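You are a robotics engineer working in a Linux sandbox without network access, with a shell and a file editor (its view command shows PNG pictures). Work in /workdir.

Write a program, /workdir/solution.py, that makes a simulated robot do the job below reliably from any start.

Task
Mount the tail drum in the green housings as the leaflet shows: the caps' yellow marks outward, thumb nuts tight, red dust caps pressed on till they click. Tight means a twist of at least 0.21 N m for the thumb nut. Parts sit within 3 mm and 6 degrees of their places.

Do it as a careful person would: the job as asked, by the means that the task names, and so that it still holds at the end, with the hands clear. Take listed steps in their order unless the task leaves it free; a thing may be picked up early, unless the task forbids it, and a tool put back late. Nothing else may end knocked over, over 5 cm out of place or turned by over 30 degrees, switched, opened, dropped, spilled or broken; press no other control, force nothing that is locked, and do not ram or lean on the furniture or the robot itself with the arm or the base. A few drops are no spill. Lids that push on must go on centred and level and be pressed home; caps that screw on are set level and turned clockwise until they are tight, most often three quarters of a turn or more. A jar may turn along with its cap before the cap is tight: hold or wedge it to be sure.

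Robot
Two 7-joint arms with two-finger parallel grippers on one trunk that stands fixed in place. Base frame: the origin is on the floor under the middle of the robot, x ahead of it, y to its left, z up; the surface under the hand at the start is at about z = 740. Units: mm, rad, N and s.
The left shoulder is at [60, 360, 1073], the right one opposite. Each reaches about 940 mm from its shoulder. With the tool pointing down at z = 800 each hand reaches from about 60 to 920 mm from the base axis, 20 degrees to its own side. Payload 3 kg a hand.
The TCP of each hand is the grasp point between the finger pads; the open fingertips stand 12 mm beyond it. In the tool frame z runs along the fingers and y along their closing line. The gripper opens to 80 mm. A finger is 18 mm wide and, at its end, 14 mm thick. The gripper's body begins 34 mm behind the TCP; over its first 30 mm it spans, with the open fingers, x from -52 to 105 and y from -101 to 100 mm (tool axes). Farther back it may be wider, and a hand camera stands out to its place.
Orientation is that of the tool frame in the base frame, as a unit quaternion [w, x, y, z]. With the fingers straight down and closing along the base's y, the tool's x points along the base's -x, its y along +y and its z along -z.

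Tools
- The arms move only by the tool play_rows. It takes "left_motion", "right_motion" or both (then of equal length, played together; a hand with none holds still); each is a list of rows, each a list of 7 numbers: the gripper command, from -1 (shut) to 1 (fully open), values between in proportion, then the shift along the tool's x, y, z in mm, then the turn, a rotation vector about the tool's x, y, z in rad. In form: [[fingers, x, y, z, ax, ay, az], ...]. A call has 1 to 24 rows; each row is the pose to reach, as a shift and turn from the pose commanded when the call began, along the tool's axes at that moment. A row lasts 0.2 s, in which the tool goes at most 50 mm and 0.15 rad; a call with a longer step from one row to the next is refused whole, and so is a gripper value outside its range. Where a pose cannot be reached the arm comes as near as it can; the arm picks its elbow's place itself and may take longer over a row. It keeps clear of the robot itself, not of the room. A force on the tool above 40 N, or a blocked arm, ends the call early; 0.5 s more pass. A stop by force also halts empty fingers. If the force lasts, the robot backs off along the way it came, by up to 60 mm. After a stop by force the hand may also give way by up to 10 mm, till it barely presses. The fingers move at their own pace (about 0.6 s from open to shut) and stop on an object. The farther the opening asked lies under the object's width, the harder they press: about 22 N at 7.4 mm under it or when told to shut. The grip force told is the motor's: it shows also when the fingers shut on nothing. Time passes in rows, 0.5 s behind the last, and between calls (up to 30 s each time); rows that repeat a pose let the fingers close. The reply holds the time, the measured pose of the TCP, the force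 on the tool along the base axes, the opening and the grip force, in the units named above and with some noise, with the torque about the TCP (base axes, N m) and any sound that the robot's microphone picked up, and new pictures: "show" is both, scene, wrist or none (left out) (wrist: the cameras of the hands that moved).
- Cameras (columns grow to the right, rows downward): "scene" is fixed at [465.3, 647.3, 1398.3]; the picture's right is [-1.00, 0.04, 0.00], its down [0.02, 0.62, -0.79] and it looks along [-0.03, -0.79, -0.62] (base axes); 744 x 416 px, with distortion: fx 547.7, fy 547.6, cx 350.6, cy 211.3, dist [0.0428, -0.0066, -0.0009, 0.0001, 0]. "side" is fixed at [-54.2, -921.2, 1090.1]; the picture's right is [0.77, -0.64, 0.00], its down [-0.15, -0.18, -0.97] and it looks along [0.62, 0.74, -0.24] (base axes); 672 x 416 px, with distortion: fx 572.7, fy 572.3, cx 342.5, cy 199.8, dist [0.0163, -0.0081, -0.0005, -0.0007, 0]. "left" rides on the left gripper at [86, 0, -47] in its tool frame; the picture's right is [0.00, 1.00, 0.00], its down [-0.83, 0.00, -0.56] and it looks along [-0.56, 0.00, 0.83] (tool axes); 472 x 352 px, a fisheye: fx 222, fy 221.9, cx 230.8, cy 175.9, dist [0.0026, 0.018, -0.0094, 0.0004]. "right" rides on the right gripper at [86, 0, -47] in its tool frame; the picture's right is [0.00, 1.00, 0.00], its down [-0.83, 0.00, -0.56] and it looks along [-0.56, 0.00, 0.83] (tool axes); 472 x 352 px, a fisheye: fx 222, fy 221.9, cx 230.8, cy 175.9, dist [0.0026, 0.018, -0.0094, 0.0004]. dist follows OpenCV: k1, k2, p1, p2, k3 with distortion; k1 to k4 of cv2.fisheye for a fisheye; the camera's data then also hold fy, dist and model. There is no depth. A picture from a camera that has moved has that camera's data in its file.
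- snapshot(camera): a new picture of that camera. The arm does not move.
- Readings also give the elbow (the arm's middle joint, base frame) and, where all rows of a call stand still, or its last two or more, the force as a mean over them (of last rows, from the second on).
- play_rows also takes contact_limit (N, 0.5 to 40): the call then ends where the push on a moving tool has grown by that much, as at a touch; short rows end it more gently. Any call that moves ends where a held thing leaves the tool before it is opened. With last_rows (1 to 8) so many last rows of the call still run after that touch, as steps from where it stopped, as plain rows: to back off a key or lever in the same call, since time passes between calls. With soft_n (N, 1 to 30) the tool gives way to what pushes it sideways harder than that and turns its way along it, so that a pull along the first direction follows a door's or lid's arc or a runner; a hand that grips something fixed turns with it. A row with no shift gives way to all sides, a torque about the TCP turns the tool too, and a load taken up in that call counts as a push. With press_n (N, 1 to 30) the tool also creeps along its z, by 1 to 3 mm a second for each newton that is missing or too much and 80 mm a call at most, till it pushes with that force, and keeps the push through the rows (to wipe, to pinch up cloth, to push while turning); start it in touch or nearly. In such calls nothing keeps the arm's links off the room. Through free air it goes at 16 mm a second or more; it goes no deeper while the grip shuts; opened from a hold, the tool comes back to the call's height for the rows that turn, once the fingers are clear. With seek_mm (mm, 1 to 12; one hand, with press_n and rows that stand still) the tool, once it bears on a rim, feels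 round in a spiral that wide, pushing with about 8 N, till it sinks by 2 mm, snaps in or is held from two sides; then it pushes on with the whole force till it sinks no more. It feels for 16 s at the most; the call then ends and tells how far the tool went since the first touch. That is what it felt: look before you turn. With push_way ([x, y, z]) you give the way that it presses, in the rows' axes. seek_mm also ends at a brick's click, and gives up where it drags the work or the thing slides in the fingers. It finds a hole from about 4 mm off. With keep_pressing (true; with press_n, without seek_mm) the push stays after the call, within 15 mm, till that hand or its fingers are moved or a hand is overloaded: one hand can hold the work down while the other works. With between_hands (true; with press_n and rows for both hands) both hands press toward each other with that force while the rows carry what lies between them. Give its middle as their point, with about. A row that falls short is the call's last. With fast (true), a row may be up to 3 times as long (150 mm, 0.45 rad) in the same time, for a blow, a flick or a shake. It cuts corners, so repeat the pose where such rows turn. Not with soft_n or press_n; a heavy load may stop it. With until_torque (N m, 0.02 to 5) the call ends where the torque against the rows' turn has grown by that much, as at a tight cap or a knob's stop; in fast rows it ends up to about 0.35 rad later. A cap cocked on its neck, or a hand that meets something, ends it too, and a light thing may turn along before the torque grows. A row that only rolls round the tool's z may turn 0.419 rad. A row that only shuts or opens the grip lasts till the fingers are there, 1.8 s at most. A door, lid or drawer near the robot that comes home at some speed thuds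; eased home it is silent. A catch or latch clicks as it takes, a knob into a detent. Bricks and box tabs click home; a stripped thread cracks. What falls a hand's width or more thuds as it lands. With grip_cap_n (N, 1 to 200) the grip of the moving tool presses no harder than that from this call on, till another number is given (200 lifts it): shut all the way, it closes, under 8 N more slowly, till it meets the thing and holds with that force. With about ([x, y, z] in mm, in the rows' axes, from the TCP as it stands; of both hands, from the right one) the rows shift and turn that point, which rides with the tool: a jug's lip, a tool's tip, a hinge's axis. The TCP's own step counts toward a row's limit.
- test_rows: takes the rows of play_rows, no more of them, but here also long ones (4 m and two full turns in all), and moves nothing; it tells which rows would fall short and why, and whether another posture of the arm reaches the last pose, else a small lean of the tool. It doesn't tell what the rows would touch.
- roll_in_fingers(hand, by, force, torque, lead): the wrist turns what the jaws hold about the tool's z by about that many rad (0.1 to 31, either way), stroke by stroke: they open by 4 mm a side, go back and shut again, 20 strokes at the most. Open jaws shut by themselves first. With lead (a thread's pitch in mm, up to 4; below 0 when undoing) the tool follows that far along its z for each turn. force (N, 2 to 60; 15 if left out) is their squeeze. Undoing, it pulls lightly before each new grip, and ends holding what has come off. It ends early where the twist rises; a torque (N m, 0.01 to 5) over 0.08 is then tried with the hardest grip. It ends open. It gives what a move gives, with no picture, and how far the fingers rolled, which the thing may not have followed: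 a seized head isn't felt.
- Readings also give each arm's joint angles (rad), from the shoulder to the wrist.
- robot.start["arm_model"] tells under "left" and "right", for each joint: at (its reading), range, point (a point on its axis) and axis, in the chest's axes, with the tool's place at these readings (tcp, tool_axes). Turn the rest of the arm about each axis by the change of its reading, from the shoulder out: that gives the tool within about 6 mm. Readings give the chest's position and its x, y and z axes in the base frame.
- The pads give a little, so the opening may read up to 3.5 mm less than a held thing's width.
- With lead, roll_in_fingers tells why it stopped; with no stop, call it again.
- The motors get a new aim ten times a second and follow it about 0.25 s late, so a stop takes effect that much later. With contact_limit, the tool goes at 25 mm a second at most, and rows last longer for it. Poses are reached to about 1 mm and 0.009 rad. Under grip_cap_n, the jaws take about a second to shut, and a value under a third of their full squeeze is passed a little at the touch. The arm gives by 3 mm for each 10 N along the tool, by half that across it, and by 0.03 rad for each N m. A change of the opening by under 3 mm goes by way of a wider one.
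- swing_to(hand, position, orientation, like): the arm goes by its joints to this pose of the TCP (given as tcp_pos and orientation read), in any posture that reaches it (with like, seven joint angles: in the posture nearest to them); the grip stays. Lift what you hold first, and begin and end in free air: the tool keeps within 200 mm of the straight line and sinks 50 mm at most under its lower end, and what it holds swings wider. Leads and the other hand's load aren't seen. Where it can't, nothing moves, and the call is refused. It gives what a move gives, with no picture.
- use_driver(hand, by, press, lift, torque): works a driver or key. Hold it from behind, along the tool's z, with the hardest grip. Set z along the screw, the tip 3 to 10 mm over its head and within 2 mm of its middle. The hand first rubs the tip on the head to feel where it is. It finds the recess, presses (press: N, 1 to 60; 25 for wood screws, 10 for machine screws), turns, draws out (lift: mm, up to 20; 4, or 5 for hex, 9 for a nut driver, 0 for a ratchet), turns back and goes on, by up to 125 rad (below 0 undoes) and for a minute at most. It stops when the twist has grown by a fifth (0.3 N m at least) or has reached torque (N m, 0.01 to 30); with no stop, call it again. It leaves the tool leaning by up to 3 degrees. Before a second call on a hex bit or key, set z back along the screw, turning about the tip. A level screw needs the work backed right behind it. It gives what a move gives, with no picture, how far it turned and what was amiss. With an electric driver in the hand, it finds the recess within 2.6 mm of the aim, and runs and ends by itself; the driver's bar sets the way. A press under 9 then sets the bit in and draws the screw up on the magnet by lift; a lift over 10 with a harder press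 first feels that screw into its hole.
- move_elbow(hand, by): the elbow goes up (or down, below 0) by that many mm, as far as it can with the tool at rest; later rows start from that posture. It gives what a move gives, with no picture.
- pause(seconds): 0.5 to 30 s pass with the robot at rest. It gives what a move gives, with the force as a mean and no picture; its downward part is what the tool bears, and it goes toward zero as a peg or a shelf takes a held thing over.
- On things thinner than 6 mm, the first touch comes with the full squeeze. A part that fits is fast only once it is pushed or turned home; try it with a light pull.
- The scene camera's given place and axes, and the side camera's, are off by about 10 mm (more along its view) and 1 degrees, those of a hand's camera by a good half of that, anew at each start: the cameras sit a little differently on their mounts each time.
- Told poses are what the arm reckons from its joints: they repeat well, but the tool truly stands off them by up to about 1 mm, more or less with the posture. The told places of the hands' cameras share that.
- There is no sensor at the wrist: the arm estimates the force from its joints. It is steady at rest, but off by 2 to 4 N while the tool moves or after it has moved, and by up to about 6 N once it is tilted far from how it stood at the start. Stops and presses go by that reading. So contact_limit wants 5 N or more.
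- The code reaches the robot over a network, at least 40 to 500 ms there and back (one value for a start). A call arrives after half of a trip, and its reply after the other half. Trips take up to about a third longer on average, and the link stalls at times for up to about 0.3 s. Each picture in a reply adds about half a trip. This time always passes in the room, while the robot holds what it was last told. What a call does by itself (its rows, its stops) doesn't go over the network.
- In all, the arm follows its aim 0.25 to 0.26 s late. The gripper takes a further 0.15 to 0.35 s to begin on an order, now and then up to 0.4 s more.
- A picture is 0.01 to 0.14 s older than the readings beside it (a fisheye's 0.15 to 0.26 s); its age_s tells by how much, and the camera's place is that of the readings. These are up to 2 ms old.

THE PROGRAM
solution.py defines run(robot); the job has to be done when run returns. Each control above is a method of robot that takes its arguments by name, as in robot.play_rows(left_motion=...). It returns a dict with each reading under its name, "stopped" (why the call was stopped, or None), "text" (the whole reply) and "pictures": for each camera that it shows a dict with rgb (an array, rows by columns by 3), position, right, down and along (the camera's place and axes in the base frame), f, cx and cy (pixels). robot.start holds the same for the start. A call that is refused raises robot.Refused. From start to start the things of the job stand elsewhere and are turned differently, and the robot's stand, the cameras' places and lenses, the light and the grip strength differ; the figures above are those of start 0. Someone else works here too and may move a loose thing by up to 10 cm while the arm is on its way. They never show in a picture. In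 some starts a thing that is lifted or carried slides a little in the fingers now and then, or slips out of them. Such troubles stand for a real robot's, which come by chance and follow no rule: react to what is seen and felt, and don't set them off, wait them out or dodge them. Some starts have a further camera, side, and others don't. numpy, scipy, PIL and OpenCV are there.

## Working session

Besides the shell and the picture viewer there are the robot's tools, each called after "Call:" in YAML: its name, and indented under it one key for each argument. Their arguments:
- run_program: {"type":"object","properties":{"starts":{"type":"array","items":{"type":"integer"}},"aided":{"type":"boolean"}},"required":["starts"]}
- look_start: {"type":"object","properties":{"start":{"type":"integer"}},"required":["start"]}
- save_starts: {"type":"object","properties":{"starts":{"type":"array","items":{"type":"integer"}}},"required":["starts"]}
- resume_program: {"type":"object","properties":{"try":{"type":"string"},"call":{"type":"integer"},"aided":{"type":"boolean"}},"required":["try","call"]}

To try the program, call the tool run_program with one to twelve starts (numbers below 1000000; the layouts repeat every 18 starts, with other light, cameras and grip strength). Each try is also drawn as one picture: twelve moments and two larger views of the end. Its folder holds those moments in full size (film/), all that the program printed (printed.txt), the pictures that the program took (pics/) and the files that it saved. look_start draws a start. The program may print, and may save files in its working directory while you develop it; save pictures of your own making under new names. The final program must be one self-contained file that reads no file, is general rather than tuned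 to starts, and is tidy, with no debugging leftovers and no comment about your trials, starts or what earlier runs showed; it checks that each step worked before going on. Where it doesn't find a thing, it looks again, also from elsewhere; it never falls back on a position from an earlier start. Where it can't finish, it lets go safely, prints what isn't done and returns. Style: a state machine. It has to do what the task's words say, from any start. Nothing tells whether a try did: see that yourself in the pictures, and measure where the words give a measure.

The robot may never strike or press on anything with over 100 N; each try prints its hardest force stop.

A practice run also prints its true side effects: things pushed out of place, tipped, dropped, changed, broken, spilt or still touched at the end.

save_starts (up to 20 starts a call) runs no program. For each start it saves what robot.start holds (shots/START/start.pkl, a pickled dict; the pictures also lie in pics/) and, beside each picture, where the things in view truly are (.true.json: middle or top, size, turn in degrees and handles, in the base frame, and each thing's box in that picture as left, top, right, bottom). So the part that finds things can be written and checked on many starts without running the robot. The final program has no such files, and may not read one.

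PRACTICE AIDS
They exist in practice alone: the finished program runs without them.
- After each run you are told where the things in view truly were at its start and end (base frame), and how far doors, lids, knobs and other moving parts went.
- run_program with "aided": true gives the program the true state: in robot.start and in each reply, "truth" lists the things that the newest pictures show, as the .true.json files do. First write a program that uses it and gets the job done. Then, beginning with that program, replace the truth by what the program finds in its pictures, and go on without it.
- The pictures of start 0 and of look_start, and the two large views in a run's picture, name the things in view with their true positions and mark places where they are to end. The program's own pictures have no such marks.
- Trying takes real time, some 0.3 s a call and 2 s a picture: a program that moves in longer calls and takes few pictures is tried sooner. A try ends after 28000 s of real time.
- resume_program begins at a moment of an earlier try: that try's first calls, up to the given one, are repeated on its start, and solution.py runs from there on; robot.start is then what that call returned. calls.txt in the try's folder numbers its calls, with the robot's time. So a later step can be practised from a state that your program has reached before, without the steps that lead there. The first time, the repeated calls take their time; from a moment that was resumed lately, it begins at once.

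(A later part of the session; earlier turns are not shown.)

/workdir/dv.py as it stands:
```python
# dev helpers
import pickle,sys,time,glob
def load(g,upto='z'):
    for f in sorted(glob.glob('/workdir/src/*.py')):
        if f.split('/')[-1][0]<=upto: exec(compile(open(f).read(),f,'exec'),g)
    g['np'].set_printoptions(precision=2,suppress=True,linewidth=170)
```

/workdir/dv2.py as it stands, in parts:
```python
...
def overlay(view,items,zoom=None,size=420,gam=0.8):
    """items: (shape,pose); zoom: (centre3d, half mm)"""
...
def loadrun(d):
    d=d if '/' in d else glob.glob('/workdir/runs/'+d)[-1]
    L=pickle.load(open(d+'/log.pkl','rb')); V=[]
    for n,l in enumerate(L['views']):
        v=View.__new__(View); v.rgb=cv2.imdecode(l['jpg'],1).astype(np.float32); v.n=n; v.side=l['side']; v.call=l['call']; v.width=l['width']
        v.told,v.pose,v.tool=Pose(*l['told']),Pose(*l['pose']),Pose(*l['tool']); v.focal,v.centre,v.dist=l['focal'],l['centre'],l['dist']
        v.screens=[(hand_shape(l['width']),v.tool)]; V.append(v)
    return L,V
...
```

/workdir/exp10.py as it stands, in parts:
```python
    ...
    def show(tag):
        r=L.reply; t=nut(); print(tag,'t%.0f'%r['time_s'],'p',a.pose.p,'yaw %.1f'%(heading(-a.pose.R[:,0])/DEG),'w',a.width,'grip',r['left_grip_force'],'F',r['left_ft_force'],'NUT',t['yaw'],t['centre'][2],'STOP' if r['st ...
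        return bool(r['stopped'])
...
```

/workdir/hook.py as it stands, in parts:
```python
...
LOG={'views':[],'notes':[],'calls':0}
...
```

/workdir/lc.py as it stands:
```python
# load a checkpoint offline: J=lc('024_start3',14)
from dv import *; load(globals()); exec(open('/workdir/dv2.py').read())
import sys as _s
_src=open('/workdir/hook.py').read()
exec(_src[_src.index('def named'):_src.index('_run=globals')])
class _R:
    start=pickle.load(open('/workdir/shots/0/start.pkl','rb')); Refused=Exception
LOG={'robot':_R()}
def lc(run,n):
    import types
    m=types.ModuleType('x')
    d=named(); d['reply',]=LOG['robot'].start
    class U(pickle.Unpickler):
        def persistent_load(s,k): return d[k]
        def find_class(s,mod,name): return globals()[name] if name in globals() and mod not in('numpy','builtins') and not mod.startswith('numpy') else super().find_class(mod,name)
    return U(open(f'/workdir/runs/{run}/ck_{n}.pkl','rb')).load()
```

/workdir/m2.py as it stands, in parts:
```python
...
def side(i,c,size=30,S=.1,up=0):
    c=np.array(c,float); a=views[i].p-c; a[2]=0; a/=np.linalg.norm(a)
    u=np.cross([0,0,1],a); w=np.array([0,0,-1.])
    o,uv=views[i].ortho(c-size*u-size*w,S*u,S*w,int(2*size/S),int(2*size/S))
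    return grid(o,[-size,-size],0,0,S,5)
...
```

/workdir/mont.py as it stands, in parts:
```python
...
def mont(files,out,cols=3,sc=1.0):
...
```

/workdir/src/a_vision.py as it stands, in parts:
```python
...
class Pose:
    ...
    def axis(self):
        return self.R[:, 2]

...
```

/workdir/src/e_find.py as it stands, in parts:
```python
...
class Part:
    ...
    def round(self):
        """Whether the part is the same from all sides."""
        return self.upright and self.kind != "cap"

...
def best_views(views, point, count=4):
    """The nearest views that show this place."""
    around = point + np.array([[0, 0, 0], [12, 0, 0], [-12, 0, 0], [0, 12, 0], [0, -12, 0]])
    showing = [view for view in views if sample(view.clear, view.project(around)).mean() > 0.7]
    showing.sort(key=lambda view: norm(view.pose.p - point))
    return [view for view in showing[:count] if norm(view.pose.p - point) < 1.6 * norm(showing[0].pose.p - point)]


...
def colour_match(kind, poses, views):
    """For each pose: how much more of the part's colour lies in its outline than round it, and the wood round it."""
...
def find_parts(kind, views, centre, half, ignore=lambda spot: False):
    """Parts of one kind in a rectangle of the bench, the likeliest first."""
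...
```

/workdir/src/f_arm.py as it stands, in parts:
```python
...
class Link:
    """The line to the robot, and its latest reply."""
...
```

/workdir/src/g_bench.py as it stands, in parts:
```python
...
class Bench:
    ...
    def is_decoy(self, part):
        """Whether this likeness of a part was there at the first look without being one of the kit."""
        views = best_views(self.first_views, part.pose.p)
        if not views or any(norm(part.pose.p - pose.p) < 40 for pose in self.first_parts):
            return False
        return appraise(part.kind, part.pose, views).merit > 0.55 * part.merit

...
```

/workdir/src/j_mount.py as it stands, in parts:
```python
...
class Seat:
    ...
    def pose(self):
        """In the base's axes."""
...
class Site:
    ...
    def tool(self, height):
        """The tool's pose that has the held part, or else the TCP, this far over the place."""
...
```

View /workdir/v/a.png

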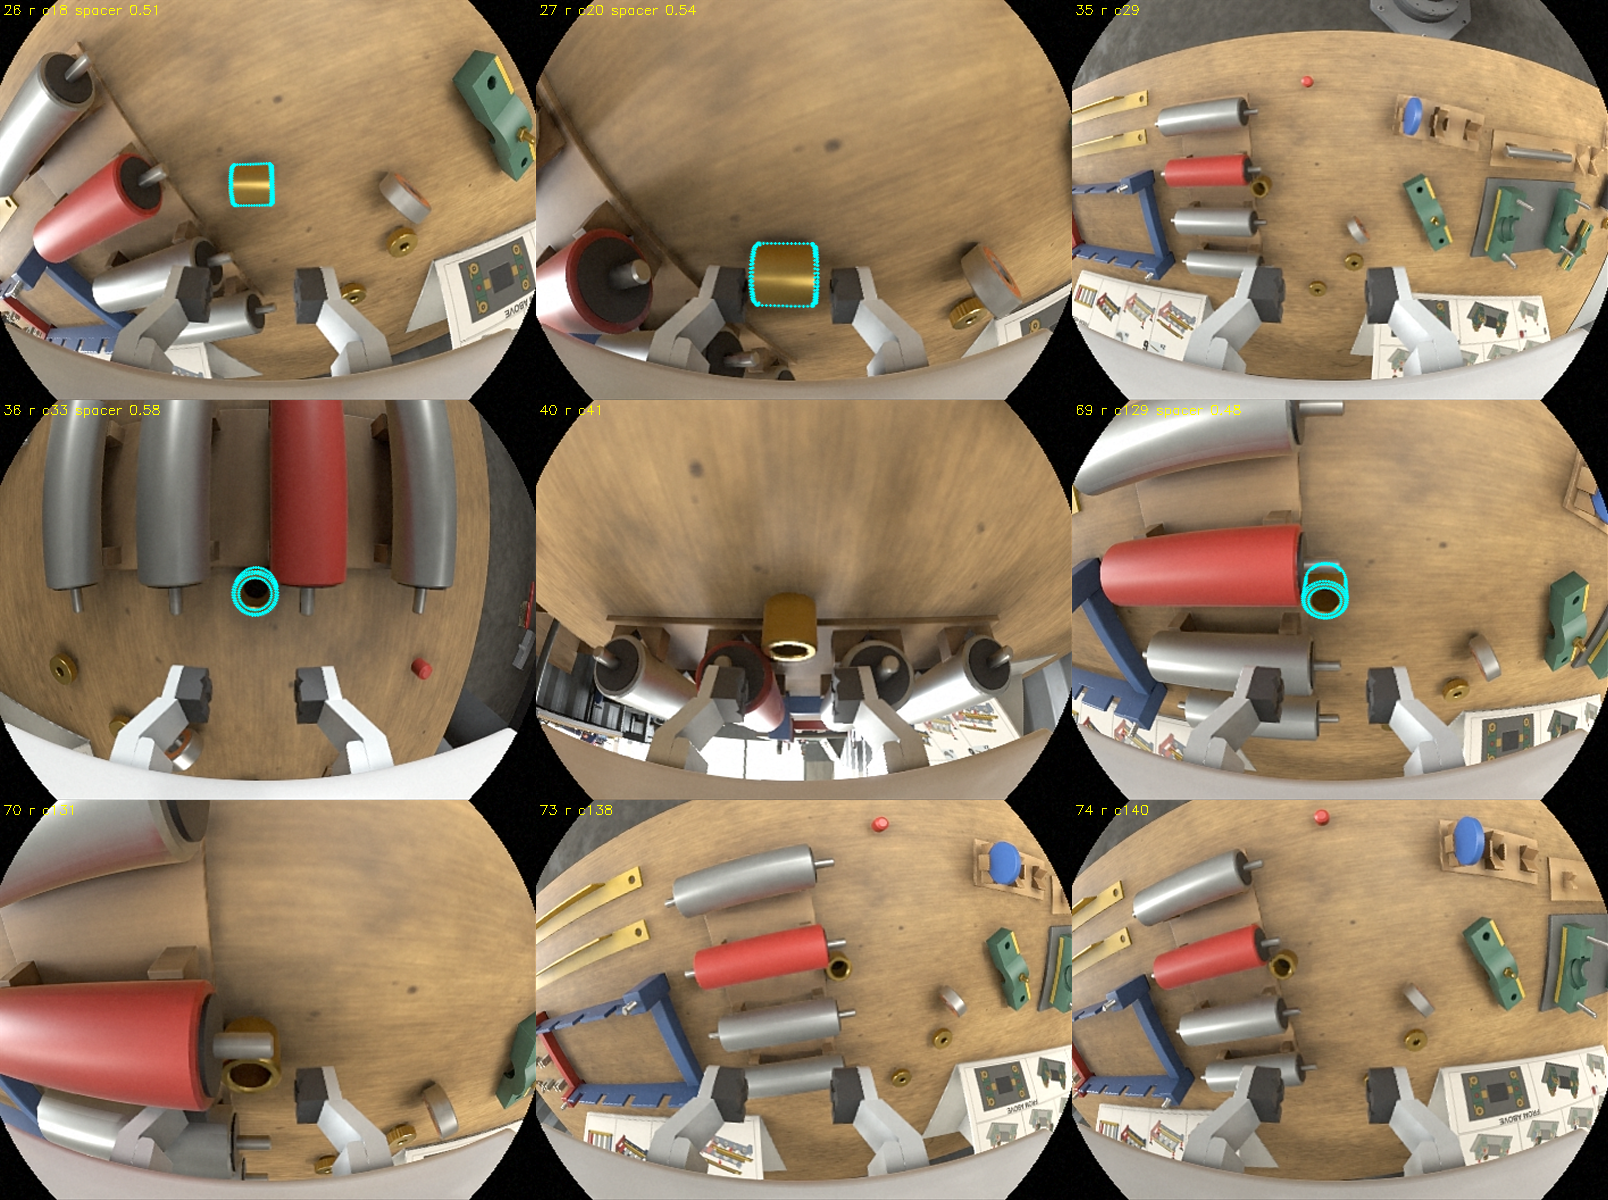

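```bash
cd /workdir; cat > q.py <<'E'
exec(open('/workdir/lc.py').read())
def probe(run,ck,ids,kind,at):
    H,J,st=lc(run,ck); L,V=loadrun(run); B=H.bench
    views=[V[i] for i in ids]
    F=find_parts(kind,views,np.array(at,float),(150,150),B.on_base)
    for p in F[:4]:
        c,w=colour_match(kind,[p.pose],best_views(views,p.pose.p))
        print(run,kind,p.pose.p.round(),p.pose.axis.round(2),'merit %.2f'%p.merit,'contrast %.2f wood %.2f'%(c[0],w[0]),'decoy',B.is_decoy(p), [v.n for v in best_views(views,p.pose.p)])
probe('046_start55',126,[73,74,72],'spacer',(652,-475))
L,V=loadrun('046_start58')
for v in V[24:60]: print(v.n,v.side[0],v.call,v.tool.p.round(),end=' | ')
print()
L,V=loadrun('046_start60')
for v in V[30:70]: print(v.n,v.side[0],v.call,v.tool.p.round(),end=' | ')
E
python q.py; ls runs/046_start58 runs/046_start60 | grep ck_ | tr '\n' ' '
```

```text
046_start55 spacer [ 775. -346.  753.] [-1.    0.02  0.  ] merit 0.33 contrast 0.82 wood 0.98 decoy False [72, 74, 73]
046_start55 spacer [ 663. -468.  753.] [-0.45  0.89 -0.  ] merit 0.16 contrast 0.37 wood 0.71 decoy False [72, 74]
046_start55 spacer [ 541. -627.  753.] [-0.97 -0.25  0.  ] merit 0.10 contrast 0.14 wood 0.53 decoy False [73, 74]
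24 l 14 [ 427.   97. 1000.] | 25 r 14 [ 427. -373. 1000.] | 26 l 18 [426. 114. 833.] | 27 l 20 [424. 141. 768.] | 28 l 26 [ 563. -197.  838.] | 29 l 34 [515. 256. 840.] | 30 l 36 [504. 211. 930.] | 31 l 38 [524. 300. 930.] | 32 l 40 [566. 308. 841.] | 33 l 42 [560. 263. 930.] | 34 l 44 [570. 353. 929.] | 35 l 45 [ 475.  321. 1000.] | 36 r 45 [ 476. -148. 1000.] | 37 l 46 [665. 320. 999.] | 38 r 46 [ 665. -150. 1000.] | 39 l 47 [665.  91. 999.] | 40 r 47 [ 664. -379.  999.] | 41 l 48 [ 475.   92. 1000.] | 42 r 48 [ 475. -379. 1001.] | 43 l 52 [576. 353. 840.] | 44 l 54 [574. 309. 855.] | 45 l 56 [576. 399. 855.] | 46 l 58 [385. 321. 999.] | 47 r 58 [ 385. -150. 1000.] | 48 l 59 [ 575.  321. 1000.] | 49 r 59 [ 575. -150. 1000.] | 50 l 60 [ 576.   90. 1000.] | 51 r 60 [ 574. -380. 1001.] | 52 l 61 [ 385.   91. 1000.] | 53 r 61 [ 385. -379. 1000.] | 54 l 65 [576. 354. 840.] | 55 l 67 [575. 309. 854.] | 56 l 69 [576. 399. 856.] | 57 l 71 [ 431.  321. 1002.] | 58 r 71 [ 429. -149.  999.] | 59 l 72 [ 620.  321. 1000.] | 
30 l 37 [556. 451. 768.] | 31 l 44 [ 549. -221.  836.] | 32 l 52 [627. 288. 837.] | 33 l 54 [637. 289. 770.] | 34 l 60 [ 426.  423. 1000.] | 35 r 60 [ 426.  -47. 1000.] | 36 l 61 [615. 421. 999.] | 37 r 61 [ 616.  -49. 1000.] | 38 l 62 [ 616.  192. 1000.] | 39 r 62 [ 615. -279. 1000.] | 40 l 63 [ 425.  192. 1000.] | 41 r 63 [ 425. -278. 1000.] | 42 l 67 [660. 237. 834.] | 43 l 69 [656. 182. 930.] | 44 l 71 [676. 268. 930.] | 45 l 72 [336. 423. 999.] | 46 r 72 [ 336.  -48. 1000.] | 47 l 73 [ 525.  421. 1000.] | 48 r 73 [ 526.  -49. 1000.] | 49 l 74 [ 525.  191. 1000.] | 50 r 74 [ 526. -278. 1000.] | 51 l 75 [ 335.  193. 1001.] | 52 r 75 [ 335. -278. 1000.] | 53 l 79 [678. 245. 837.] | 54 l 81 [673. 189. 930.] | 55 l 83 [692. 277. 930.] | 56 l 84 [381. 422. 999.]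 | 57 r 84 [380. -48. 999.] | 58 l 85 [570. 421. 999.] | 59 r 85 [570. -48. 999.] | 60 l 86 [ 570.  192. 1001.] | 61 r 86 [ 571. -278. 1000.] | 62 l 87 [ 380.  191. 1000.] | 63 r 87 [ 380. -279.  999.] | 64 l 90 [ 426.  422. 1000.] | 65 r 90 [ 425.  -47. 1000.] | 66 l 91 [ 616.  422. 1001.] | 67 r 91 [616. -49. 999.] | 68 l 92 [ 615.  191. 1001.] | 69 r 92 [ 615. -278. 1000.] | ck_14.pkl ck_44.pkl ck_48.pkl ck_56.pkl ck_61.pkl ck_69.pkl ck_74.pkl ck_82.pkl ck_87.pkl ck_95.pkl ck_101.pkl ck_14.pkl ck_59.pkl ck_63.pkl ck_71.pkl ck_75.pkl ck_83.pkl ck_87.pkl ck_93.pkl 
```

```bash
cd /workdir; cat src/a_vision.py | sed -n 75,205p; cat src/c_parts.py
```

```text
    @property
    def inv(self):
        return Pose(-self.R.T @ self.p, self.R.T)

    @property
    def axis(self):
        return self.R[:, 2]

    def shifted(self, by):
        return Pose(self.p + by, self.R)

    def nudged(self, step):
        """Shifted by step[:3] and turned by step[3:] about its own origin (outer axes)."""
        return Pose(self.p + step[:3], turn(step[3:]) @ self.R)

    def near(self, other, millimetres, degrees):
        return norm(self.p - other.p) < millimetres and norm(rotvec_of(self.R @ other.R.T)) < degrees * DEG

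    @staticmethod
    def along(p, axis):
        """The pose with its z along the axis and its x level."""
        z = unit(axis)
        x = unit(np.cross(EZ, z)) if abs(z[2]) < 0.99 else unit(np.cross(EY, z))
        return Pose(p, np.column_stack([x, np.cross(z, x), z]))


# ---------------------------------------------------------------- pictures

class View:
    """A fisheye picture of a hand camera, with the poses of the camera and of its tool."""

    def __init__(self, picture):
        self.rgb = np.asarray(picture["rgb"], np.float32)
        u, _, vt = np.linalg.svd(np.array([picture[k] for k in ("right", "down", "along")]).T)
        self.told = self.pose = Pose(picture["position"], u @ vt)
        self.focal = np.array([picture["f"], picture["fy"]])
        self.centre = np.array([picture["cx"], picture["cy"]])
        self.dist = np.array(picture["dist"], float)
        self.tool = None
        self.screens = []

    @cached_property
    def opponent(self):
        """Brightness and two colour differences, in which edges are sought."""
        mix = np.array([[0.3, 0.5, 0.2], [1.5, -1.5, 0], [0.6, 0.6, -1.2]], np.float32)
        return cv2.GaussianBlur(self.rgb, (0, 0), 0.6) @ mix.T

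    @cached_property
    def tints(self):
        """How well each pixel matches each material, judged against the bench's own colour."""
        log = np.log(cv2.GaussianBlur(self.rgb, (0, 0), 0.7) + 6)
        tone = np.stack([log[..., 0] - log[..., 1], log[..., 1] - log[..., 2], log[..., 1]], -1)
        wood = np.array([0.24, 0.39, 4.84], np.float32)
        for width in (0.14, 0.08):
            near = (np.abs(tone - wood) < [width, 1.4 * width, 1]).all(-1)
            if near.mean() > 0.03:
                wood = np.median(tone[near], 0)
        red, yellow, light = np.moveaxis(tone - wood, -1, 0)
        grey = ramp(np.hypot(red + 0.2, yellow + 0.33), 0.24, 0.13)
        glare = ramp(self.rgb[..., :2].min(-1), 225, 245)
        return {
            "wood": ramp(np.hypot(red, 0.7 * (yellow - 0.02)), 0.17, 0.09),
            "brass": np.maximum(ramp(yellow - 1.3 * red, 0.1, 0.24) * ramp(red, -0.3, -0.2), 0.8 * glare),
            "grey": grey,
            "black": grey * ramp(light, -0.15, -0.45),
            "steel": np.maximum(grey, ramp(red, 0.1, 0.2) * ramp(red - yellow, 0.55, 0.35) * ramp(yellow - 1.3 * red, 0.1, 0)),
            "green": ramp(red, -0.27, -0.38) * ramp(yellow, -0.55, -0.42),
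            "blue": ramp(yellow, -0.45, -0.62) * ramp(red, -0.18, -0.3),
            "red": ramp(red, 0.25, 0.45) * ramp(red - yellow, 0.3, 0.5),
        }

    def shows(self, points):
        """Which points are in the picture and not behind the hand."""
        flat = points.reshape(-1, 3)
        shown = self.inside(self.project(flat))
        for shape, place in self.screens:
            shown[shown] = ~shape.blocks(place.inv(self.pose.p), place.inv(flat[shown]), shrink=-0.8)
        return shown.reshape(points.shape[:-1])

    @cached_property
    def clear(self):
        """A map that is 1 where the picture shows the room and not the hand."""
        rows, columns = self.rgb.shape[:2]
        pixels = np.stack(np.meshgrid(np.arange(0.5, columns, 2), np.arange(0.5, rows, 2)), -1)
        return cv2.resize(self.shows(self.pose(self.rays(pixels) * 200)).astype(np.float32), (columns, rows))

    @cached_property
    def bare_wood(self):
        return self.tints["wood"] * self.clear

    def _stretch(self, angle):
        a, k = angle * angle, self.dist
        return 1 + a * (k[0] + a * (k[1] + a * (k[2] + a * k[3])))

    def project(self, points):
        q = (np.asarray(points, float) - self.pose.p) @ self.pose.R
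        radius = np.hypot(q[..., 0], q[..., 1]) + 1e-9
        angle = np.minimum(np.arctan2(radius, q[..., 2]), 1.45)
        return q[..., :2] * (angle * self._stretch(angle) / radius)[..., None] * self.focal + self.centre

    def rays(self, pixels):
        """Unit rays in the camera's own axes."""
        m = (np.asarray(pixels, float) - self.centre) / self.focal
        radius = np.linalg.norm(m, axis=-1) + 1e-12
        angle = radius
        for _ in range(5):
            angle = radius / self._stretch(angle)
        return np.concatenate([m * (np.sin(angle) / radius)[..., None], np.cos(angle)[..., None]], -1)

    def inside(self, pixels, margin=3):
        rows, columns = self.rgb.shape[:2]
        u, v = pixels[..., 0], pixels[..., 1]
        return ((u > margin) & (u < columns - 1 - margin) & (v > margin) & (v < rows - 1 - margin)
                & (np.hypot(u - self.centre[0], v - self.centre[1]) < 1.03 * self.focal[0] - margin))


def sample(image, pixels, how=cv2.INTER_LINEAR):
    """The image's values at pixel positions of any shape."""
    shape = pixels.shape[:-1]
    flat = pixels.reshape(-1, 2).astype(np.float32)
    width = 256
    padded = np.zeros((-(-max(len(flat), 1) // width) * width, 2), np.float32)
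    padded[:len(flat)] = flat
    values = cv2.remap(image, padded.reshape(-1, width, 2), None, how, borderMode=cv2.BORDER_REPLICATE)
    return values.reshape(-1, *image.shape[2:])[:len(flat)].reshape(*shape, *image.shape[2:])


def on_plane(camera, rays, height):
    """Where rays (in the camera's axes) meet the level plane at this height."""
    way = rays @ camera.R.T
    return camera.p + way * ((height - camera.p[2]) / np.minimum(way[..., 2], -1e-3))[..., None]


# ---------------------------------------------------------------- the parts of the kit

AXIS_HEIGHT = 44.0                  # of the drum's axis and the housings' tops, over the bench
HOUSING_Y, STUD_X, STUD_TOP = 75.8, 46.0, 37.5
GROOVE_Y = 83.3
FLANGE, NIPPLE_TOP = 22.0, 45.5     # over the cap's foot


def base_shape():
    """The plate with both housings; the origin is the middle of the drum's axis, which is y."""
    shape, floor = Shape(), -38.0
    inner, outer = HOUSING_Y - 16, HOUSING_Y + 16
    shape.box([-70, -115, -AXIS_HEIGHT], [70, 115, floor])
    shape.line(*[[70 * a, 115 * b, floor] for a, b in ((1, 1), (1, -1), (-1, -1), (-1, 1), (1, 1))])
    outline = ((58, inner), (13.7, inner), (13.7, 64), (20.2, 64), (20.2, 79), (23.2, 79), (23.2, 87.6),
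               (20.2, 87.6), (20.2, outer), (58, outer), (58, inner))
    for b in (-1, 1):
        shape.box([-58, b * inner, floor], [58, b * outer, -23.2])
        for radius, y in ((13.7, inner), (13.7, 64), (20.2, 79), (20.2, 87.6), (20.2, outer)):
            shape.arc([0, b * y, 0], radius, EX, -EZ, 0, np.pi)
        for y in (inner, outer):
            shape.line([-58, b * y, 0], [-58, b * y, floor], [58, b * y, floor], [58, b * y, 0])
        for a in (-1, 1):
            shape.box([a * 20.2, b * inner, floor], [a * 58, b * outer, 0])
            shape.line(*[[a * x, b * y, 0] for x, y in outline])
            shape.line([a * 58, b * inner, floor], [a * 58, b * outer, floor])
            shape.cylinder(4, 0, STUD_TOP, 0.8, at=(a * STUD_X, b * HOUSING_Y), rims=(1,))
    return shape


def cap_shape():
    """A housing cap; the origin is the middle of its foot, the yellow marks are on its +y side."""
    shape, hump = Shape(), 31.0
    start = np.arcsin(FLANGE / hump)
    waist = hump * np.cos(start)
    for a in (-1, 1):
        shape.box([a * 20, -16, 0], [a * 58, 16, FLANGE]).arc([a * STUD_X, 0, FLANGE], 4.55)
        shape.line(*[[a * x, y, FLANGE] for x, y in ((waist, -16), (58, -16), (58, 16), (waist, 16), (waist, -16))])
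        shape.line([a * 21, -16, 0], [a * 58, -16, 0], [a * 58, 16, 0], [a * 21, 16, 0])
        shape.line([a * 58, 11.5, FLANGE], [a * 25, 11.5, FLANGE], [a * 25, 16, FLANGE])
        shape.arc([0, a * 16, 0], hump, EX, EZ, start, np.pi - start)
        for y in (-16, 16):
            shape.line([a * 58, y, 0], [a * 58, y, FLANGE])
    shape.box([-21, -16, 14], [21, 16, 22.5]).box([-13, -16, 20], [13, 16, 28.5])
    return shape.cylinder(3.1, 36, NIPPLE_TOP, 1, rims=(1,))


def hand_shape(opening):
    """The gripper in its tool's axes."""
    shape, gap = Shape(), opening / 2
    for side in (-1, 1):
        for thick, near, far, low, high in ((9, 0, 14, -10, 12), (9, 3, 19, -17, -9), (10, 8, 26, -25, -16),
                                            (12, 14, 32, -36, -24)):
            shape.box([-thick, side * (gap + near), low], [thick, side * (gap + far), high])
    return shape.box([-33, -101, -34], [33, 101, -110]).box([-52, -35, -34], [33, 35, -110])


CAMERA_BODY = Shape().box([30, -32, -34], [105, 32, -85])
BASE = base_shape()
LEAFLET = Shape().box([0, -212, 0], [120, 212, 300]).line([0, -212, 300], [0, -212, 0], [0, 212, 0], [0, 212, 300])
LEAFLET_LEAN = 28 * DEG
SIZES = {"drum": (28, 38.2), "shaft": (8, 78), "spacer": (13, 12.5), "bearing": (20, 7), "disc": (23, 4),
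         "cap": (58, 16), "nut": (14, 7.5), "dust cap": (7, 8)}     # radius and half length
SHAPES = {
    "drum": Shape().cylinder(28, -38.2, 38.2, 2).ring(22.3, -38.2, 38.2).ring(8, -38.2, 38.2),
    "shaft": Shape().cylinder(8, -78, 78, 1.4, rims=()).ring(8, -76, 76).ring(6.8, -78, 78),
    "spacer": Shape().cylinder(13, -12.5, 12.5, 1.2, rims=()).ring(13, -11.3, 11.3).ring(11.8, -12.5, 12.5)
    .ring(9.4, -12.5, 12.5),
    "bearing": Shape().cylinder(20, -7, 7, 0.75).ring(16.7, -7, 7).ring(11.35, -7, 7).ring(9.25, -7, 7),
    "disc": Shape().cylinder(22.7, -4, 4),
    "cap": cap_shape(),
    "nut": Shape().cylinder(14, -2.5, 7.5, 0.6).ring(4.45, 7.5).cylinder(8, -7.5, -2.5, rims=(0,)),
    "dust cap": Shape().cylinder(6.9, -8, 6).ring(3.3, -8).cylinder(4.5, 6, 8, rims=(1,)),
}
```

```bash
cd /workdir; cat > q.py <<'E'
exec(open('/workdir/lc.py').read())
def probe(run,ck,ids,kind,at):
    H,J,st=lc(run,ck); L,V=loadrun(run); B=H.bench
    views=[V[i] for i in ids]
    F=find_parts(kind,views,np.array(at,float),(150,150),B.on_base)
    for p in F[:3]:
        c,w=colour_match(kind,[p.pose],best_views(views,p.pose.p))
        print(run,kind,p.pose.p.round(),p.pose.axis.round(2),'merit %.2f'%p.merit,'contrast %.2f wood %.2f'%(c[0],w[0]),'decoy',B.is_decoy(p), [v.n for v in best_views(views,p.pose.p)])
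    print()
probe('046_start58',48,[44,45,43],'drum',(575,354))
probe('046_start58',14,[33,34,32],'drum',(565,308))
probe('046_start58',14,[30,31,29],'drum',(514,255))
probe('046_start60',75,[54,55,53],'drum',(682,232))
L,V=loadrun('046_start58'); L2,V2=loadrun('046_start60')
ims=[overlay(V[i],[],None,400) for i in (29,32,43,44,45,37)]+[overlay(V2[i],[],None,400) for i in (42,53,55)]
mont(ims,'/workdir/v/a.png',3)
E
python q.py; grep -h "truth" runs/046_start58/printed.txt | head -1 | cut -c1-200; grep -h "truth" runs/046_start60/printed.txt | head -2 | cut -c1-700
```

```text
046_start58 drum [580. 356. 768.] [ 0.94  0.35 -0.  ] merit 0.17 contrast 0.62 wood 0.24 decoy False [43, 45, 44]
046_start58 drum [469. 393. 768.] [1.   0.01 0.  ] merit 0.04 contrast 0.19 wood 0.39 decoy True [43, 45, 44]

046_start58 drum [580. 356. 768.] [ 0.94  0.35 -0.  ] merit 0.20 contrast 0.66 wood 0.23 decoy False [32, 34, 33]
046_start58 drum [416. 403. 768.] [ 1.   -0.06  0.  ] merit 0.03 contrast 0.11 wood 0.19 decoy True [33]

046_start58 drum [565. 308. 768.] [ 0.94  0.34 -0.  ] merit 0.28 contrast 0.69 wood 0.71 decoy False [29]
046_start58 drum [542. 103. 768.] [ 1.   -0.02 -0.  ] merit 0.09 contrast 0.22 wood 0.49 decoy False [29, 30, 31]

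046_start60 drum [681. 235. 768.] [-0.97  0.24  0.  ] merit 0.10 contrast 0.49 wood 0.54 decoy False [53]

   truth drum(574,354,768|-159,146) shaft(400,-90,768|-90,0) spacer(477,114,753|161,0) bearing(563,-197,760|0,81) disc(360,156,779|-118,1) cap(625,191,763|121,0) spacer(357,-353,753|36,0) bearing(574,
   truth drum(683,232,778|174,90) shaft(363,57,768|-84,0) spacer(596,-171,753|-150,21) bearing(548,-218,760|30,9) disc(376,331,780|-91,0) cap(279,357,763|-180,0) spacer(310,-111,753|147,0) bearing(270,-9,760|65,0) disc(334,-268,780|-112,0) cap(469,-163,763|-1,0) cap(484,250,748|7,0) nut(484,290,747|-169,0) nut(636,76,747|29,0) cap(623,-75,748|-4,0) nut(531,-157,747|-7,0) nut(622,24,747|99,0)
   truth drum(683,232,778|174,90) shaft(363,57,768|-84,0) spacer(596,-171,753|-150,21) bearing(548,-218,760|30,9) disc(376,331,780|-91,0) cap(279,357,763|-180,0) spacer(310,-111,753|147,0) bearing(270,-9,760|65,0) disc(334,-268,780|-112,0) cap(469,-163,763|-1,0) cap(484,250,748|7,0) nut(484,290,747|-169,0) nut(636,76,747|29,0) cap(623,-75,748|-4,0) nut(531,-157,747|-7,0) nut(622,24,747|99,0)
```

View /workdir/v/a.png

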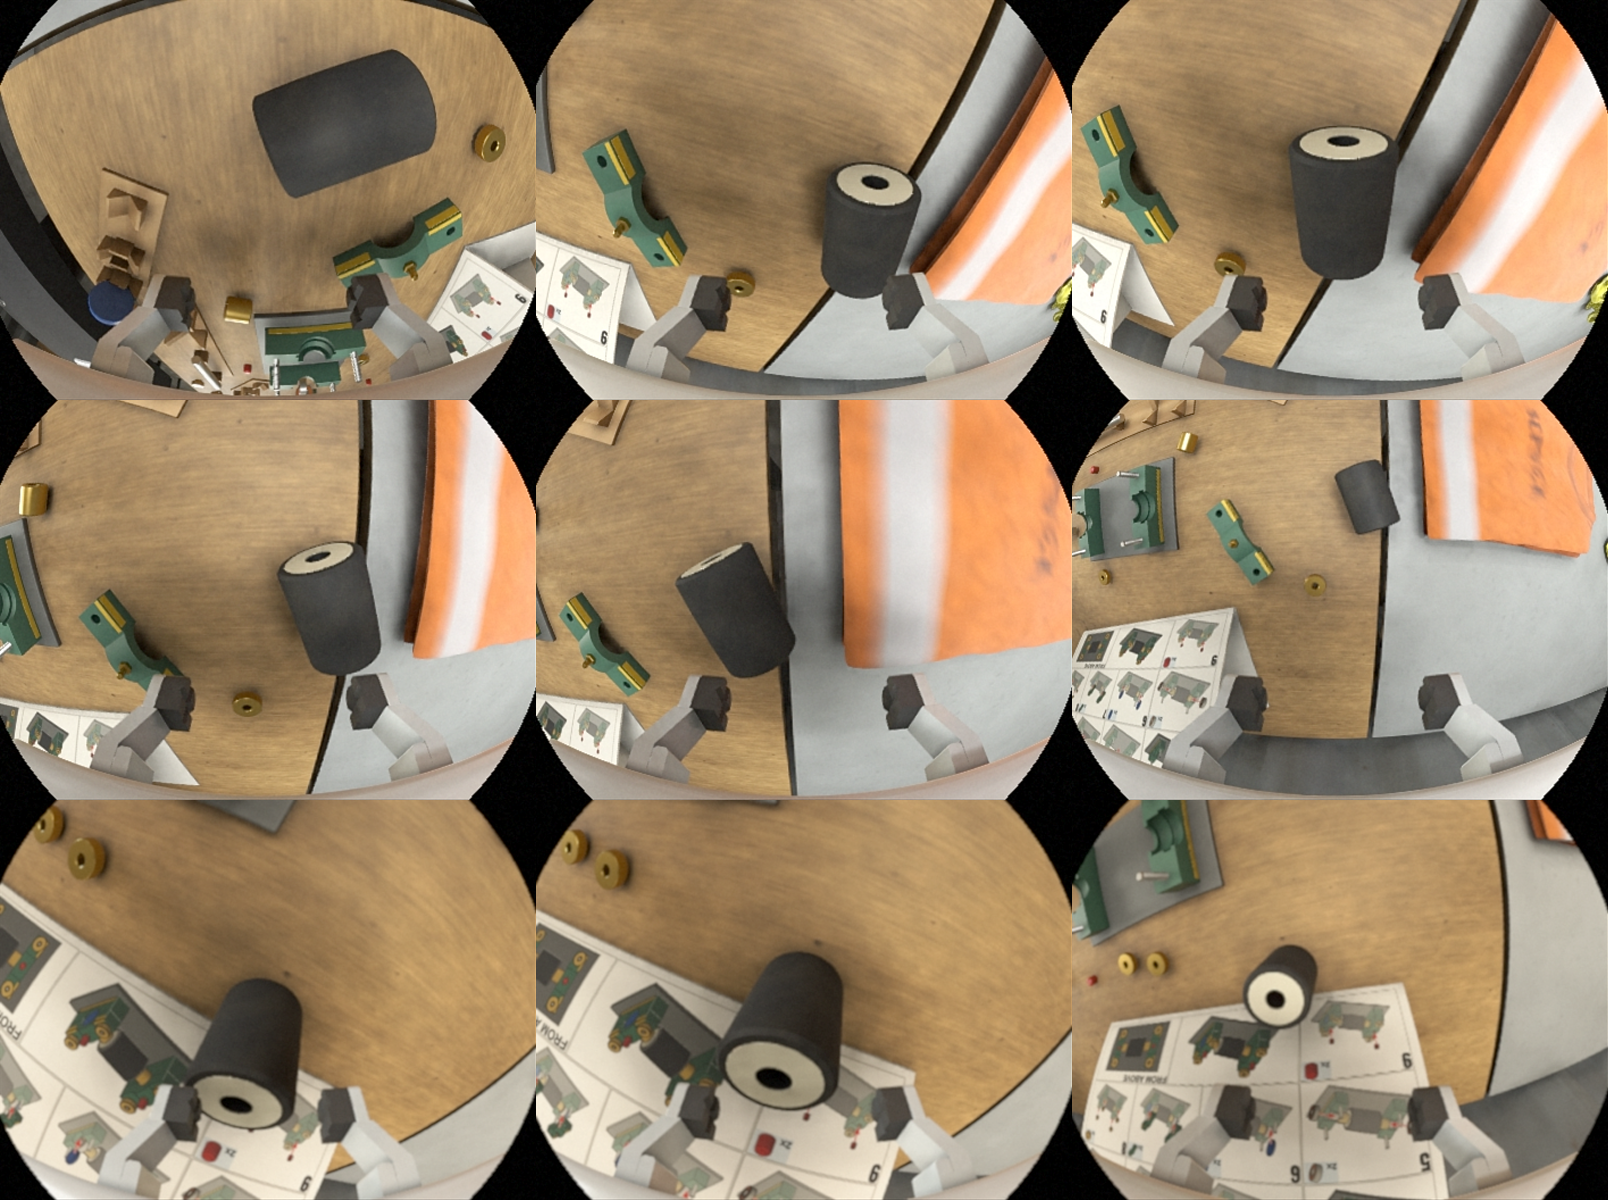

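```bash
cd /workdir; grep -n "STATE SEAT" -A48 runs/046_start57/printed.txt | cut -c1-260 | grep -v truth; grep -n "^22[5-9]\|^23[0-9]\|^24[0-3]" runs/046_start57/calls.txt | cut -c1-150 | head -30
```

```text
61:STATE SEAT t368 call 202 j [[0.2, 0.2, 0.5], [-0.1, 0.1, 0.1]]
62-   base v87 [510.68  71.46 784.96] 0.01 0.78 1
63-   base v88 [510.89  71.52 785.02] 0.03 0.77 2
64-   lowered drum -0.6
65-   base v89 [510.41  71.69 784.88] -0.04 0.77 1
66-   find v89 drum [-0.02  1.22 -1.65] 0.50
67-STATE DISCS t386 call 215 j [[0.1, 0.4, 0.4], [-0.4, -0.6, 0.1]]
68-   base v90 [510.55  72.04 784.96] -0.07 0.59 1
69-   pushed short -0.3
70-   base v91 [510.5   71.98 784.99] -0.08 0.59 2
71-   find v91 left bearing [-0.13  0.82  0.07] 0.63
72-pick left disc cost 0.3 True [439.26 263.36 779.75] moved [ 0.65  0.02 -0.04] merit 0.82 w 7.2 [ 0.44  0.   25.39] t406
73-   hold v94 disc  [ 0.44  0.   25.39] firm [-0.07  0.49  0.06] free [-0.81  0.48  0.64] ax [-0.01 -0.    0.  ] 0.73
74-   base v94 [510.34  71.65 784.7 ] 0.02 0.78 1
75-   hold v95 disc  [ 0.44  0.   25.39] firm [ 0.07  0.44 -0.02] free [ 0.72  0.43 -0.78] ax [-0.01 -0.   -0.  ] 0.65
76-   base v95 [510.24  71.57 784.81] 0.01 0.76 2
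77-   [235 t416] play_rows stopped in row 9 (left hand): TOUCH []
78-   lowered disc 6.1
79-   [236 t417] play_rows stopped in row 1 (left hand): the force on the tool passed its limit at 40 N (the readings are from after the stop) []
80-TROUBLE While fitting the end discs: a move was stopped in row 1 (left hand): the force on the tool passed its limit at 40 N (the readings are from after the stop); the commanded pose is now the measured one. t417 call 236 views 96
82-STATE RECOVER t417 call 236 j [[-0.0, 0.4, 0.4], [-0.4, -0.6, 0.1]]
83-stock [510.06  69.77 784.07] disc(331,-279,779)0.71 cap(538,-214,739)0.60 cap(515,299,740)0.41 nut(440,-236,747)0.72 nut(337,273,747)0.69 nut(640,162,747)0.66 nut(639,48,747)0.59 dust cap(753,-195,747)0.65 dust cap(459,216,748)0.61
84-STATE DISCS t429 call 243 j [[-0.1, -0.2, 0.5], [-0.4, -0.3, 0.6]]
85-   base v104 [510.17  71.77 785.07] -0.07 0.61 1
86-   [250 t450] play_rows stopped in row 4 (left hand): TOUCH []
87-   [252 t452] play_rows stopped in row 3 (left hand): TOUCH []
88-   pushed short 8.1
89-   base v105 [510.22  71.78 785.07] -0.09 0.60 2
90-   find v105 left bearing None 0.22
91-   [257 t459] play_rows stopped in row 4 (left hand): TOUCH []
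92-   [259 t461] play_rows stopped in row 3 (left hand): TOUCH []
93-   pushed short 6.4
94-   base v106 [510.51  70.07 785.14] -0.13 0.58 2
95-   find v106 left bearing None 0.23
96-   [264 t468] play_rows stopped in row 4 (left hand): TOUCH []
97-   [266 t470] play_rows stopped in row 3 (left hand): TOUCH []
98-   pushed short 5.0
99-   base v107 [510.75  68.17 785.13] -0.12 0.59 2
100-   find v107 left bearing None 0.22
101-TROUBLE While fitting the end discs: the left bearing does not go in against its lip. t474 call 270 views 108
103-STATE RECOVER t474 call 270 j [[-0.0, 0.3, 0.4], [-0.4, -0.6, 0.2]]
104-stock [510.26  65.33 783.96] disc(331,-279,779)0.64 cap(538,-214,739)0.64 cap(515,299,740)0.39 nut(440,-236,747)0.73 nut(640,162,747)0.68 nut(337,273,747)0.64 nut(639,49,747)0.62 dust cap(459,215,747)0.67 dust cap(753,-194,747)0.53
105-STATE DISCS t487 call 277 j [[-0.1, -0.6, 0.6], [-0.4, -0.7, 0.6]]
106-   base v116 [510.54  66.09 785.19] -0.05 0.59 1
107-   [284 t508] play_rows stopped in row 4 (left hand): TOUCH []
108-   [286 t510] play_rows stopped in row 3 (left hand): TOUCH []
109-   pushed short 8.7
225:225 400.0 s play_rows
226:226 403.8 s play_rows
227:227 405.1 s play_rows
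228:228 406.5 s play_rows
229:229 406.6 s test_rows
230:230 409.1 s play_rows
231:231 410.6 s play_rows
232:232 411.5 s play_rows
233:233 412.3 s play_rows
234:234 413.0 s play_rows
235:235 415.6 s play_rows
236:236 416.6 s play_rows
237:237 418.0 s play_rows
238:238 418.1 s test_rows
239:239 420.2 s play_rows
240:240 422.9 s play_rows
241:241 425.0 s play_rows
242:242 427.3 s play_rows
243:243 429.4 s play_rows
```

```bash
cd /workdir; grep -n "TROUBLE While fitting and" -B22 runs/046_start62/printed.txt | cut -c1-230 | grep -v truth | head -64
```

```text
130-   hold v138 nut  [-0.   -0.    8.45] firm [-0.1   0.79 -0.29] free [-0.4   0.81 -0.14] ax [0.43 0.01 0.  ] 0.81
131-   base v138 [560.9  -30.57 784.45] -0.15 0.67 2
132-   [321 t670] play_rows stopped in row 4 (left hand): TOUCH []
133-   lowered nut 7.6
134-   base v139 [561.07 -29.86 784.81] -0.29 0.61 1
135-   find v139 left near nut [-0.74  0.59  7.03] 0.71
136-   find v139 left near nut [-0.55  0.58  6.9 ] 0.71
137-   find v139 left near nut None 0.39
138-   [327 t749] roll_in_fingers  ['fingers rolled: 20.246', 'strokes: 7']
139-   find v140 left near nut None 0.19
140-   find v140 left near nut [-1.62  0.08  2.82] 0.66
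141-   find v140 left near nut [-1.64  0.21  2.73] 0.66
142-   [330 t817] roll_in_fingers  ['fingers rolled: 15.708', 'strokes: 6']
143-   find v141 left near nut None 0.27
144-   find v141 left near nut None 0.14
145-   find v141 left near nut [-1.99  0.15 -0.51] 0.75
146-   [333 t845] roll_in_fingers the twist at the wrist rose to the torque asked for ['fingers rolled: 1.937', 'strokes: 3']
147-   find v142 left near nut None 0.24
148-   find v142 left near nut [-0.99  0.94  0.73] 0.63
149-   find v142 left near nut [-1.4   0.57  0.22] 0.61
150-   base v143 [559.94 -29.71 784.84] 0.10 0.64 1
151-   [341 t859] play_rows stopped in row 3 (left hand): the force on the tool passed its limit at 40 N (the readings are from after the stop) []
152:TROUBLE While fitting and tightening the thumb nuts: a move was stopped in row 3 (left hand): the force on the tool passed its limit at 40 N (the readings are from after the stop); the commanded pose is now the measured one. t
154-STATE RECOVER t859 call 341 j [[0.3, 0.4, 0.3], [-0.2, -0.6, -0.1]]
155-   [342 t860] play_rows stopped in row 4 (left hand): the held thing left the tool []
156-TROUBLE While looking round again: a move was stopped in row 4 (left hand): the held thing left the tool; the commanded pose is now the measured one. t860 call 342 views 144
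158-STATE RECOVER t860 call 342 j [[0.3, 0.3, 0.3], [-0.2, -0.6, -0.1]]
159-stock [558.05 -29.12 784.07] nut(437,-398,747)0.75 nut(514,-304,747)0.62 nut(506,273,747)0.57 dust cap(668,-31,747)0.64 dust cap(451,125,747)0.60
160-STATE NUTS t875 call 349 j [[0.3, 0.0, 0.2], [-0.2, -0.2, 0.1]]
161-   base v152 [558.29 -29.23 785.04] 0.50 0.69 1
162-   find v152 left near nut None 0.35
163-   find v152 left near nut None 0.26
164-   find v152 left near nut [-0.    1.33 -0.12] 0.84
165-   [356 t903] roll_in_fingers the twist at the wrist rose to the torque asked for ['fingers rolled: 0.035', 'strokes: 2']
166-   find v153 left near nut None 0.34
167-   find v153 left near nut None 0.19
168-   find v153 left near nut [ 0.48  1.1  -0.96] 0.74
169-   base v154 [558.84 -28.13 784.89] 0.29 0.63 1
170-   [374 t935] play_rows stopped in row 3 (left hand): the force on the tool passed its limit at 40 N (the readings are from after the stop) []
171:TROUBLE While fitting and tightening the thumb nuts: a move was stopped in row 3 (left hand): the force on the tool passed its limit at 40 N (the readings are from after the stop); the commanded pose is now the measured one. t
```

```bash
cd /workdir; cat cfg.py | head -5; cat build.py; ls runs/046_start57/ck* runs/046_start62/ck* | tr '\n' ' '; grep -n "STATE NUTS" runs/046_start62/printed.txt | cut -c1-60 | head -3
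cat > cfg.py <<'E'
RESUME='/workdir/runs/046_start57/ck_215.pkl'
_c2=Link.call
def call2(self,control,**a):
    r=_c2(self,control,**a)
    if LOG['calls']>=231: print('  >',LOG['calls'],r['left_tcp_pos'],r['left_ft_force'],r['left_torque'],r['left_gripper_width'],r['left_grip_force'])
    if LOG['calls']>=238: raise RuntimeError('enough')
    return r
Link.call=call2
E
python build.py hook.py dev.py cfg.py
```

```text
CK='/workdir/runs/043_start7/ck_123.pkl'; TODO=[('disc',(463,-255)),('nut',(576,267)),('disc',(484,80))]
import glob,sys
# build.py [extra dev files...]  -> solution.py ; 'final' leaves the dev hooks out
args=sys.argv[1:]
upto='z'
if args and len(args[0])==1: upto=args.pop(0)
s=''.join(open(f).read() for f in sorted(glob.glob('/workdir/src/*.py')) if f.split('/')[-1][0]<=upto)
for a in args: s+='\n\n'+open(a).read()
open('/workdir/solution.py','w').write(s); compile(s,'solution.py','exec'); print(len(s.splitlines()),'lines')
runs/046_start57/ck_123.pkl runs/046_start57/ck_14.pkl runs/046_start57/ck_144.pkl runs/046_start57/ck_166.pkl runs/046_start57/ck_202.pkl runs/046_start57/ck_215.pkl runs/046_start57/ck_236.pkl runs/046_start57/ck_243.pkl runs/046_start57/ck_270.pkl runs/046_start57/ck_277.pkl runs/046_start57/ck_300.pkl runs/046_start57/ck_307.pkl runs/046_start57/ck_334.pkl runs/046_start57/ck_341.pkl runs/046_start57/ck_366.pkl runs/046_start57/ck_74.pkl runs/046_start57/ck_95.pkl runs/046_start62/ck_104.pkl runs/046_start62/ck_130.pkl runs/046_start62/ck_14.pkl runs/046_start62/ck_151.pkl runs/046_start62/ck_174.pkl runs/046_start62/ck_202.pkl runs/046_start62/ck_214.pkl runs/046_start62/ck_239.pkl runs/046_start62/ck_264.pkl runs/046_start62/ck_282.pkl runs/046_start62/ck_306.pkl runs/046_start62/ck_341.pkl runs/046_start62/ck_342.pkl runs/046_start62/ck_349.pkl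 runs/046_start62/ck_374.pkl runs/046_start62/ck_375.pkl runs/046_start62/ck_382.pkl runs/046_start62/ck_41.pkl runs/046_start62/ck_434.pkl runs/046_start62/ck_45.pkl runs/046_start62/ck_501.pkl runs/046_start62/ck_570.pkl runs/046_start62/ck_62.pkl runs/046_start62/ck_642.pkl runs/046_start62/ck_660.pkl runs/046_start62/ck_67.pkl runs/046_start62/ck_703.pkl runs/046_start62/ck_715.pkl runs/046_start62/ck_85.pkl 126:STATE NUTS t644 call 306 j [[-0.1, -0.6, -0.1], [0.2, 0.
160:STATE NUTS t875 call 349 j [[0.3, 0.0, 0.2], [-0.2, -0.2
179:STATE NUTS t950 call 382 j [[0.4, -0.1, 0.1], [-0.3, -0.
2405 lines
```

Call:
resume_program:
  try: "runs/046_start57"
  call: 215
  aided: true

```text
start 57: the program ran to its end; ended at 421 s after 23 calls; force stops 0; side effects: none; picture: runs/047_start57/film.png
truly, at the start (base frame, mm): tail drum middle [558.0, 420.0, 768.0], turned 172.0 degrees; drum shaft middle [319.0, 9.0, 768.0], turned -82.0 degrees; brass spacer middle [622.0, 292.0, 753.0], turned -84.0 degrees; ball bearing middle [471.0, 337.0, 751.0], turned 1.0 degrees; end disc middle [439.0, 263.0, 780.0], turned -89.0 degrees; housing cap middle [514.0, 299.0, 763.0], turned 176.0 degrees; brass spacer middle [733.0, -204.0, 753.0], turned 4.0 degrees; ball bearing middle [419.0, -167.0, 760.0], turned 65.0 degrees; end disc middle [330.0, -279.0, 780.0], turned -100.0 degrees; housing cap middle [538.0, -214.0, 763.0], turned -17.0 degrees; dust cap middle [460.0, 215.0, 748.0], turned 176.0 degrees; thumb nut middle [337.0, 273.0, 747.0], turned 2.0 degrees; thumb nut middle [641.0, 162.0, 747.0], turned 24.0 degrees; dust cap middle [754.0, -196.0, 748.0], turned -139.0 degrees; thumb nut middle [440.0, -236.0, 747.0], turned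 -2.0 degrees; thumb nut middle [640.0, 49.0, 747.0], turned -61.0 degrees
truly, at the end (base frame, mm): tail drum middle [510.0, 70.0, 783.0], turned 90.0 degrees; drum shaft middle [510.0, 70.0, 783.0], turned 90.0 degrees; brass spacer middle [510.0, 19.0, 783.0], turned 90.0 degrees; ball bearing middle [510.0, -2.0, 784.0], turned -90.0 degrees; end disc middle [510.0, 154.0, 784.0], turned -90.0 degrees; housing cap middle [514.0, 299.0, 763.0], turned 176.0 degrees; brass spacer middle [510.0, 121.0, 783.0], turned 90.0 degrees; ball bearing middle [510.0, 141.0, 784.0], turned -90.0 degrees; end disc middle [330.0, -279.0, 780.0], turned -100.0 degrees; housing cap middle [538.0, -214.0, 763.0], turned -17.0 degrees; dust cap middle [460.0, 215.0, 748.0], turned 176.0 degrees; thumb nut middle [337.0, 273.0, 747.0], turned 2.0 degrees; thumb nut middle [641.0, 162.0, 747.0], turned 24.0 degrees; dust cap middle [753.0, -196.0, 748.0], turned -139.0 degrees; thumb nut middle [440.0, -236.0, 747.0], turned -2.0 degrees; thumb nut middle [640.0, 49.0, 747.0], turned -61.0 degrees
```

```bash
cd /workdir; cut -c1-200 runs/047_start57/printed.txt | head -30; cat > q.py <<'E'
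exec(open('/workdir/lc.py').read())
show('046_start57',[94,95,104],3,480)
E
python q.py
```

```text
STATE DISCS t386 call 215 j [[0.1, 0.4, 0.4], [-0.4, -0.6, 0.1]]
   base v0 [510.4   71.72 784.85] -0.10 0.59 1
   pushed short -0.8
   base v1 [510.46  71.81 784.88] -0.08 0.59 2
   find v1 left bearing [-0.03  0.49  0.04] 0.61
pick left disc cost 0.3 True [438.92 263.24 779.85] moved [ 0.31 -0.1   0.05] merit 0.82 w 7.2 [ 0.24 -0.   25.87] t407
   hold v4 disc  [ 0.24 -0.   25.87] firm [-0.01  0.46 -0.04] free [-0.08  0.44 -0.01] ax [-0.   -0.    0.01] 0.72
   base v4 [509.89  71.83 784.73] 0.02 0.76 1
  > 231 [510.2, 154.9, 858.4] [0.0, -0.5, 0.3] [0.12, 0.18, 0.08] 7.2 39.0
   hold v5 disc  [ 0.24 -0.   25.87] firm [0.04 0.5  0.03] free [-0.11  0.5  -0.31] ax [-0.01 -0.   -0.02] 0.72
   base v5 [510.04  71.81 784.74] -0.01 0.75 2
  > 232 [510.2, 153.8, 856.6] [-1.7, -0.1, 0.5] [-0.04, 0.06, -0.04] 7.2 38.7
  > 233 [510.7, 154.8, 856.3] [-0.9, -1.1, 1.8] [0.11, 0.02, -0.07] 7.2 39.0
  > 234 [509.8, 155.2, 856.3] [-0.4, -1.8, 0.4] [0.2, 0.11, -0.1] 7.2 39.1
   [235 t416] play_rows stopped in row 9 (left hand): TOUCH []
  > 235 [510.7, 154.3, 816.3] [-1.4, -0.2, 1.4] [0.06, -0.05, 0.0] 7.2 38.9
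   lowered disc 5.8
  > 236 [510.7, 154.3, 816.3] [-0.7, -0.3, 1.8] [0.09, 0.01, 0.08] 13.2 0.1
  > 237 [510.2, 154.3, 876.3] [-2.0, -0.8, 0.0] [0.15, -0.15, -0.19] 13.2 0.1
  > 238 [510.4, 154.6, 853.8] [-0.6, 0.1, 1.0] [-0.09, -0.05, -0.07] 13.2 0.1
Traceback (most recent call last):
  File "solution.py", line 2335, in run
    try: globals().get('main',_run)(LOG['robot'])
         ~~~~~~~~~~~~~~~~~~~~~~~~~~^^^^^^^^^^^^^^
  File "solution.py", line 2391, in main
    H,J,state=restore(RESUME); J.run(state)
                               ~~~~~^^^^^^^
  File "solution.py", line 2377, in job_run
    try: state=self.states[state]() or self.due()
               ~~~~~~~~~~~~~~~~~~^^
```

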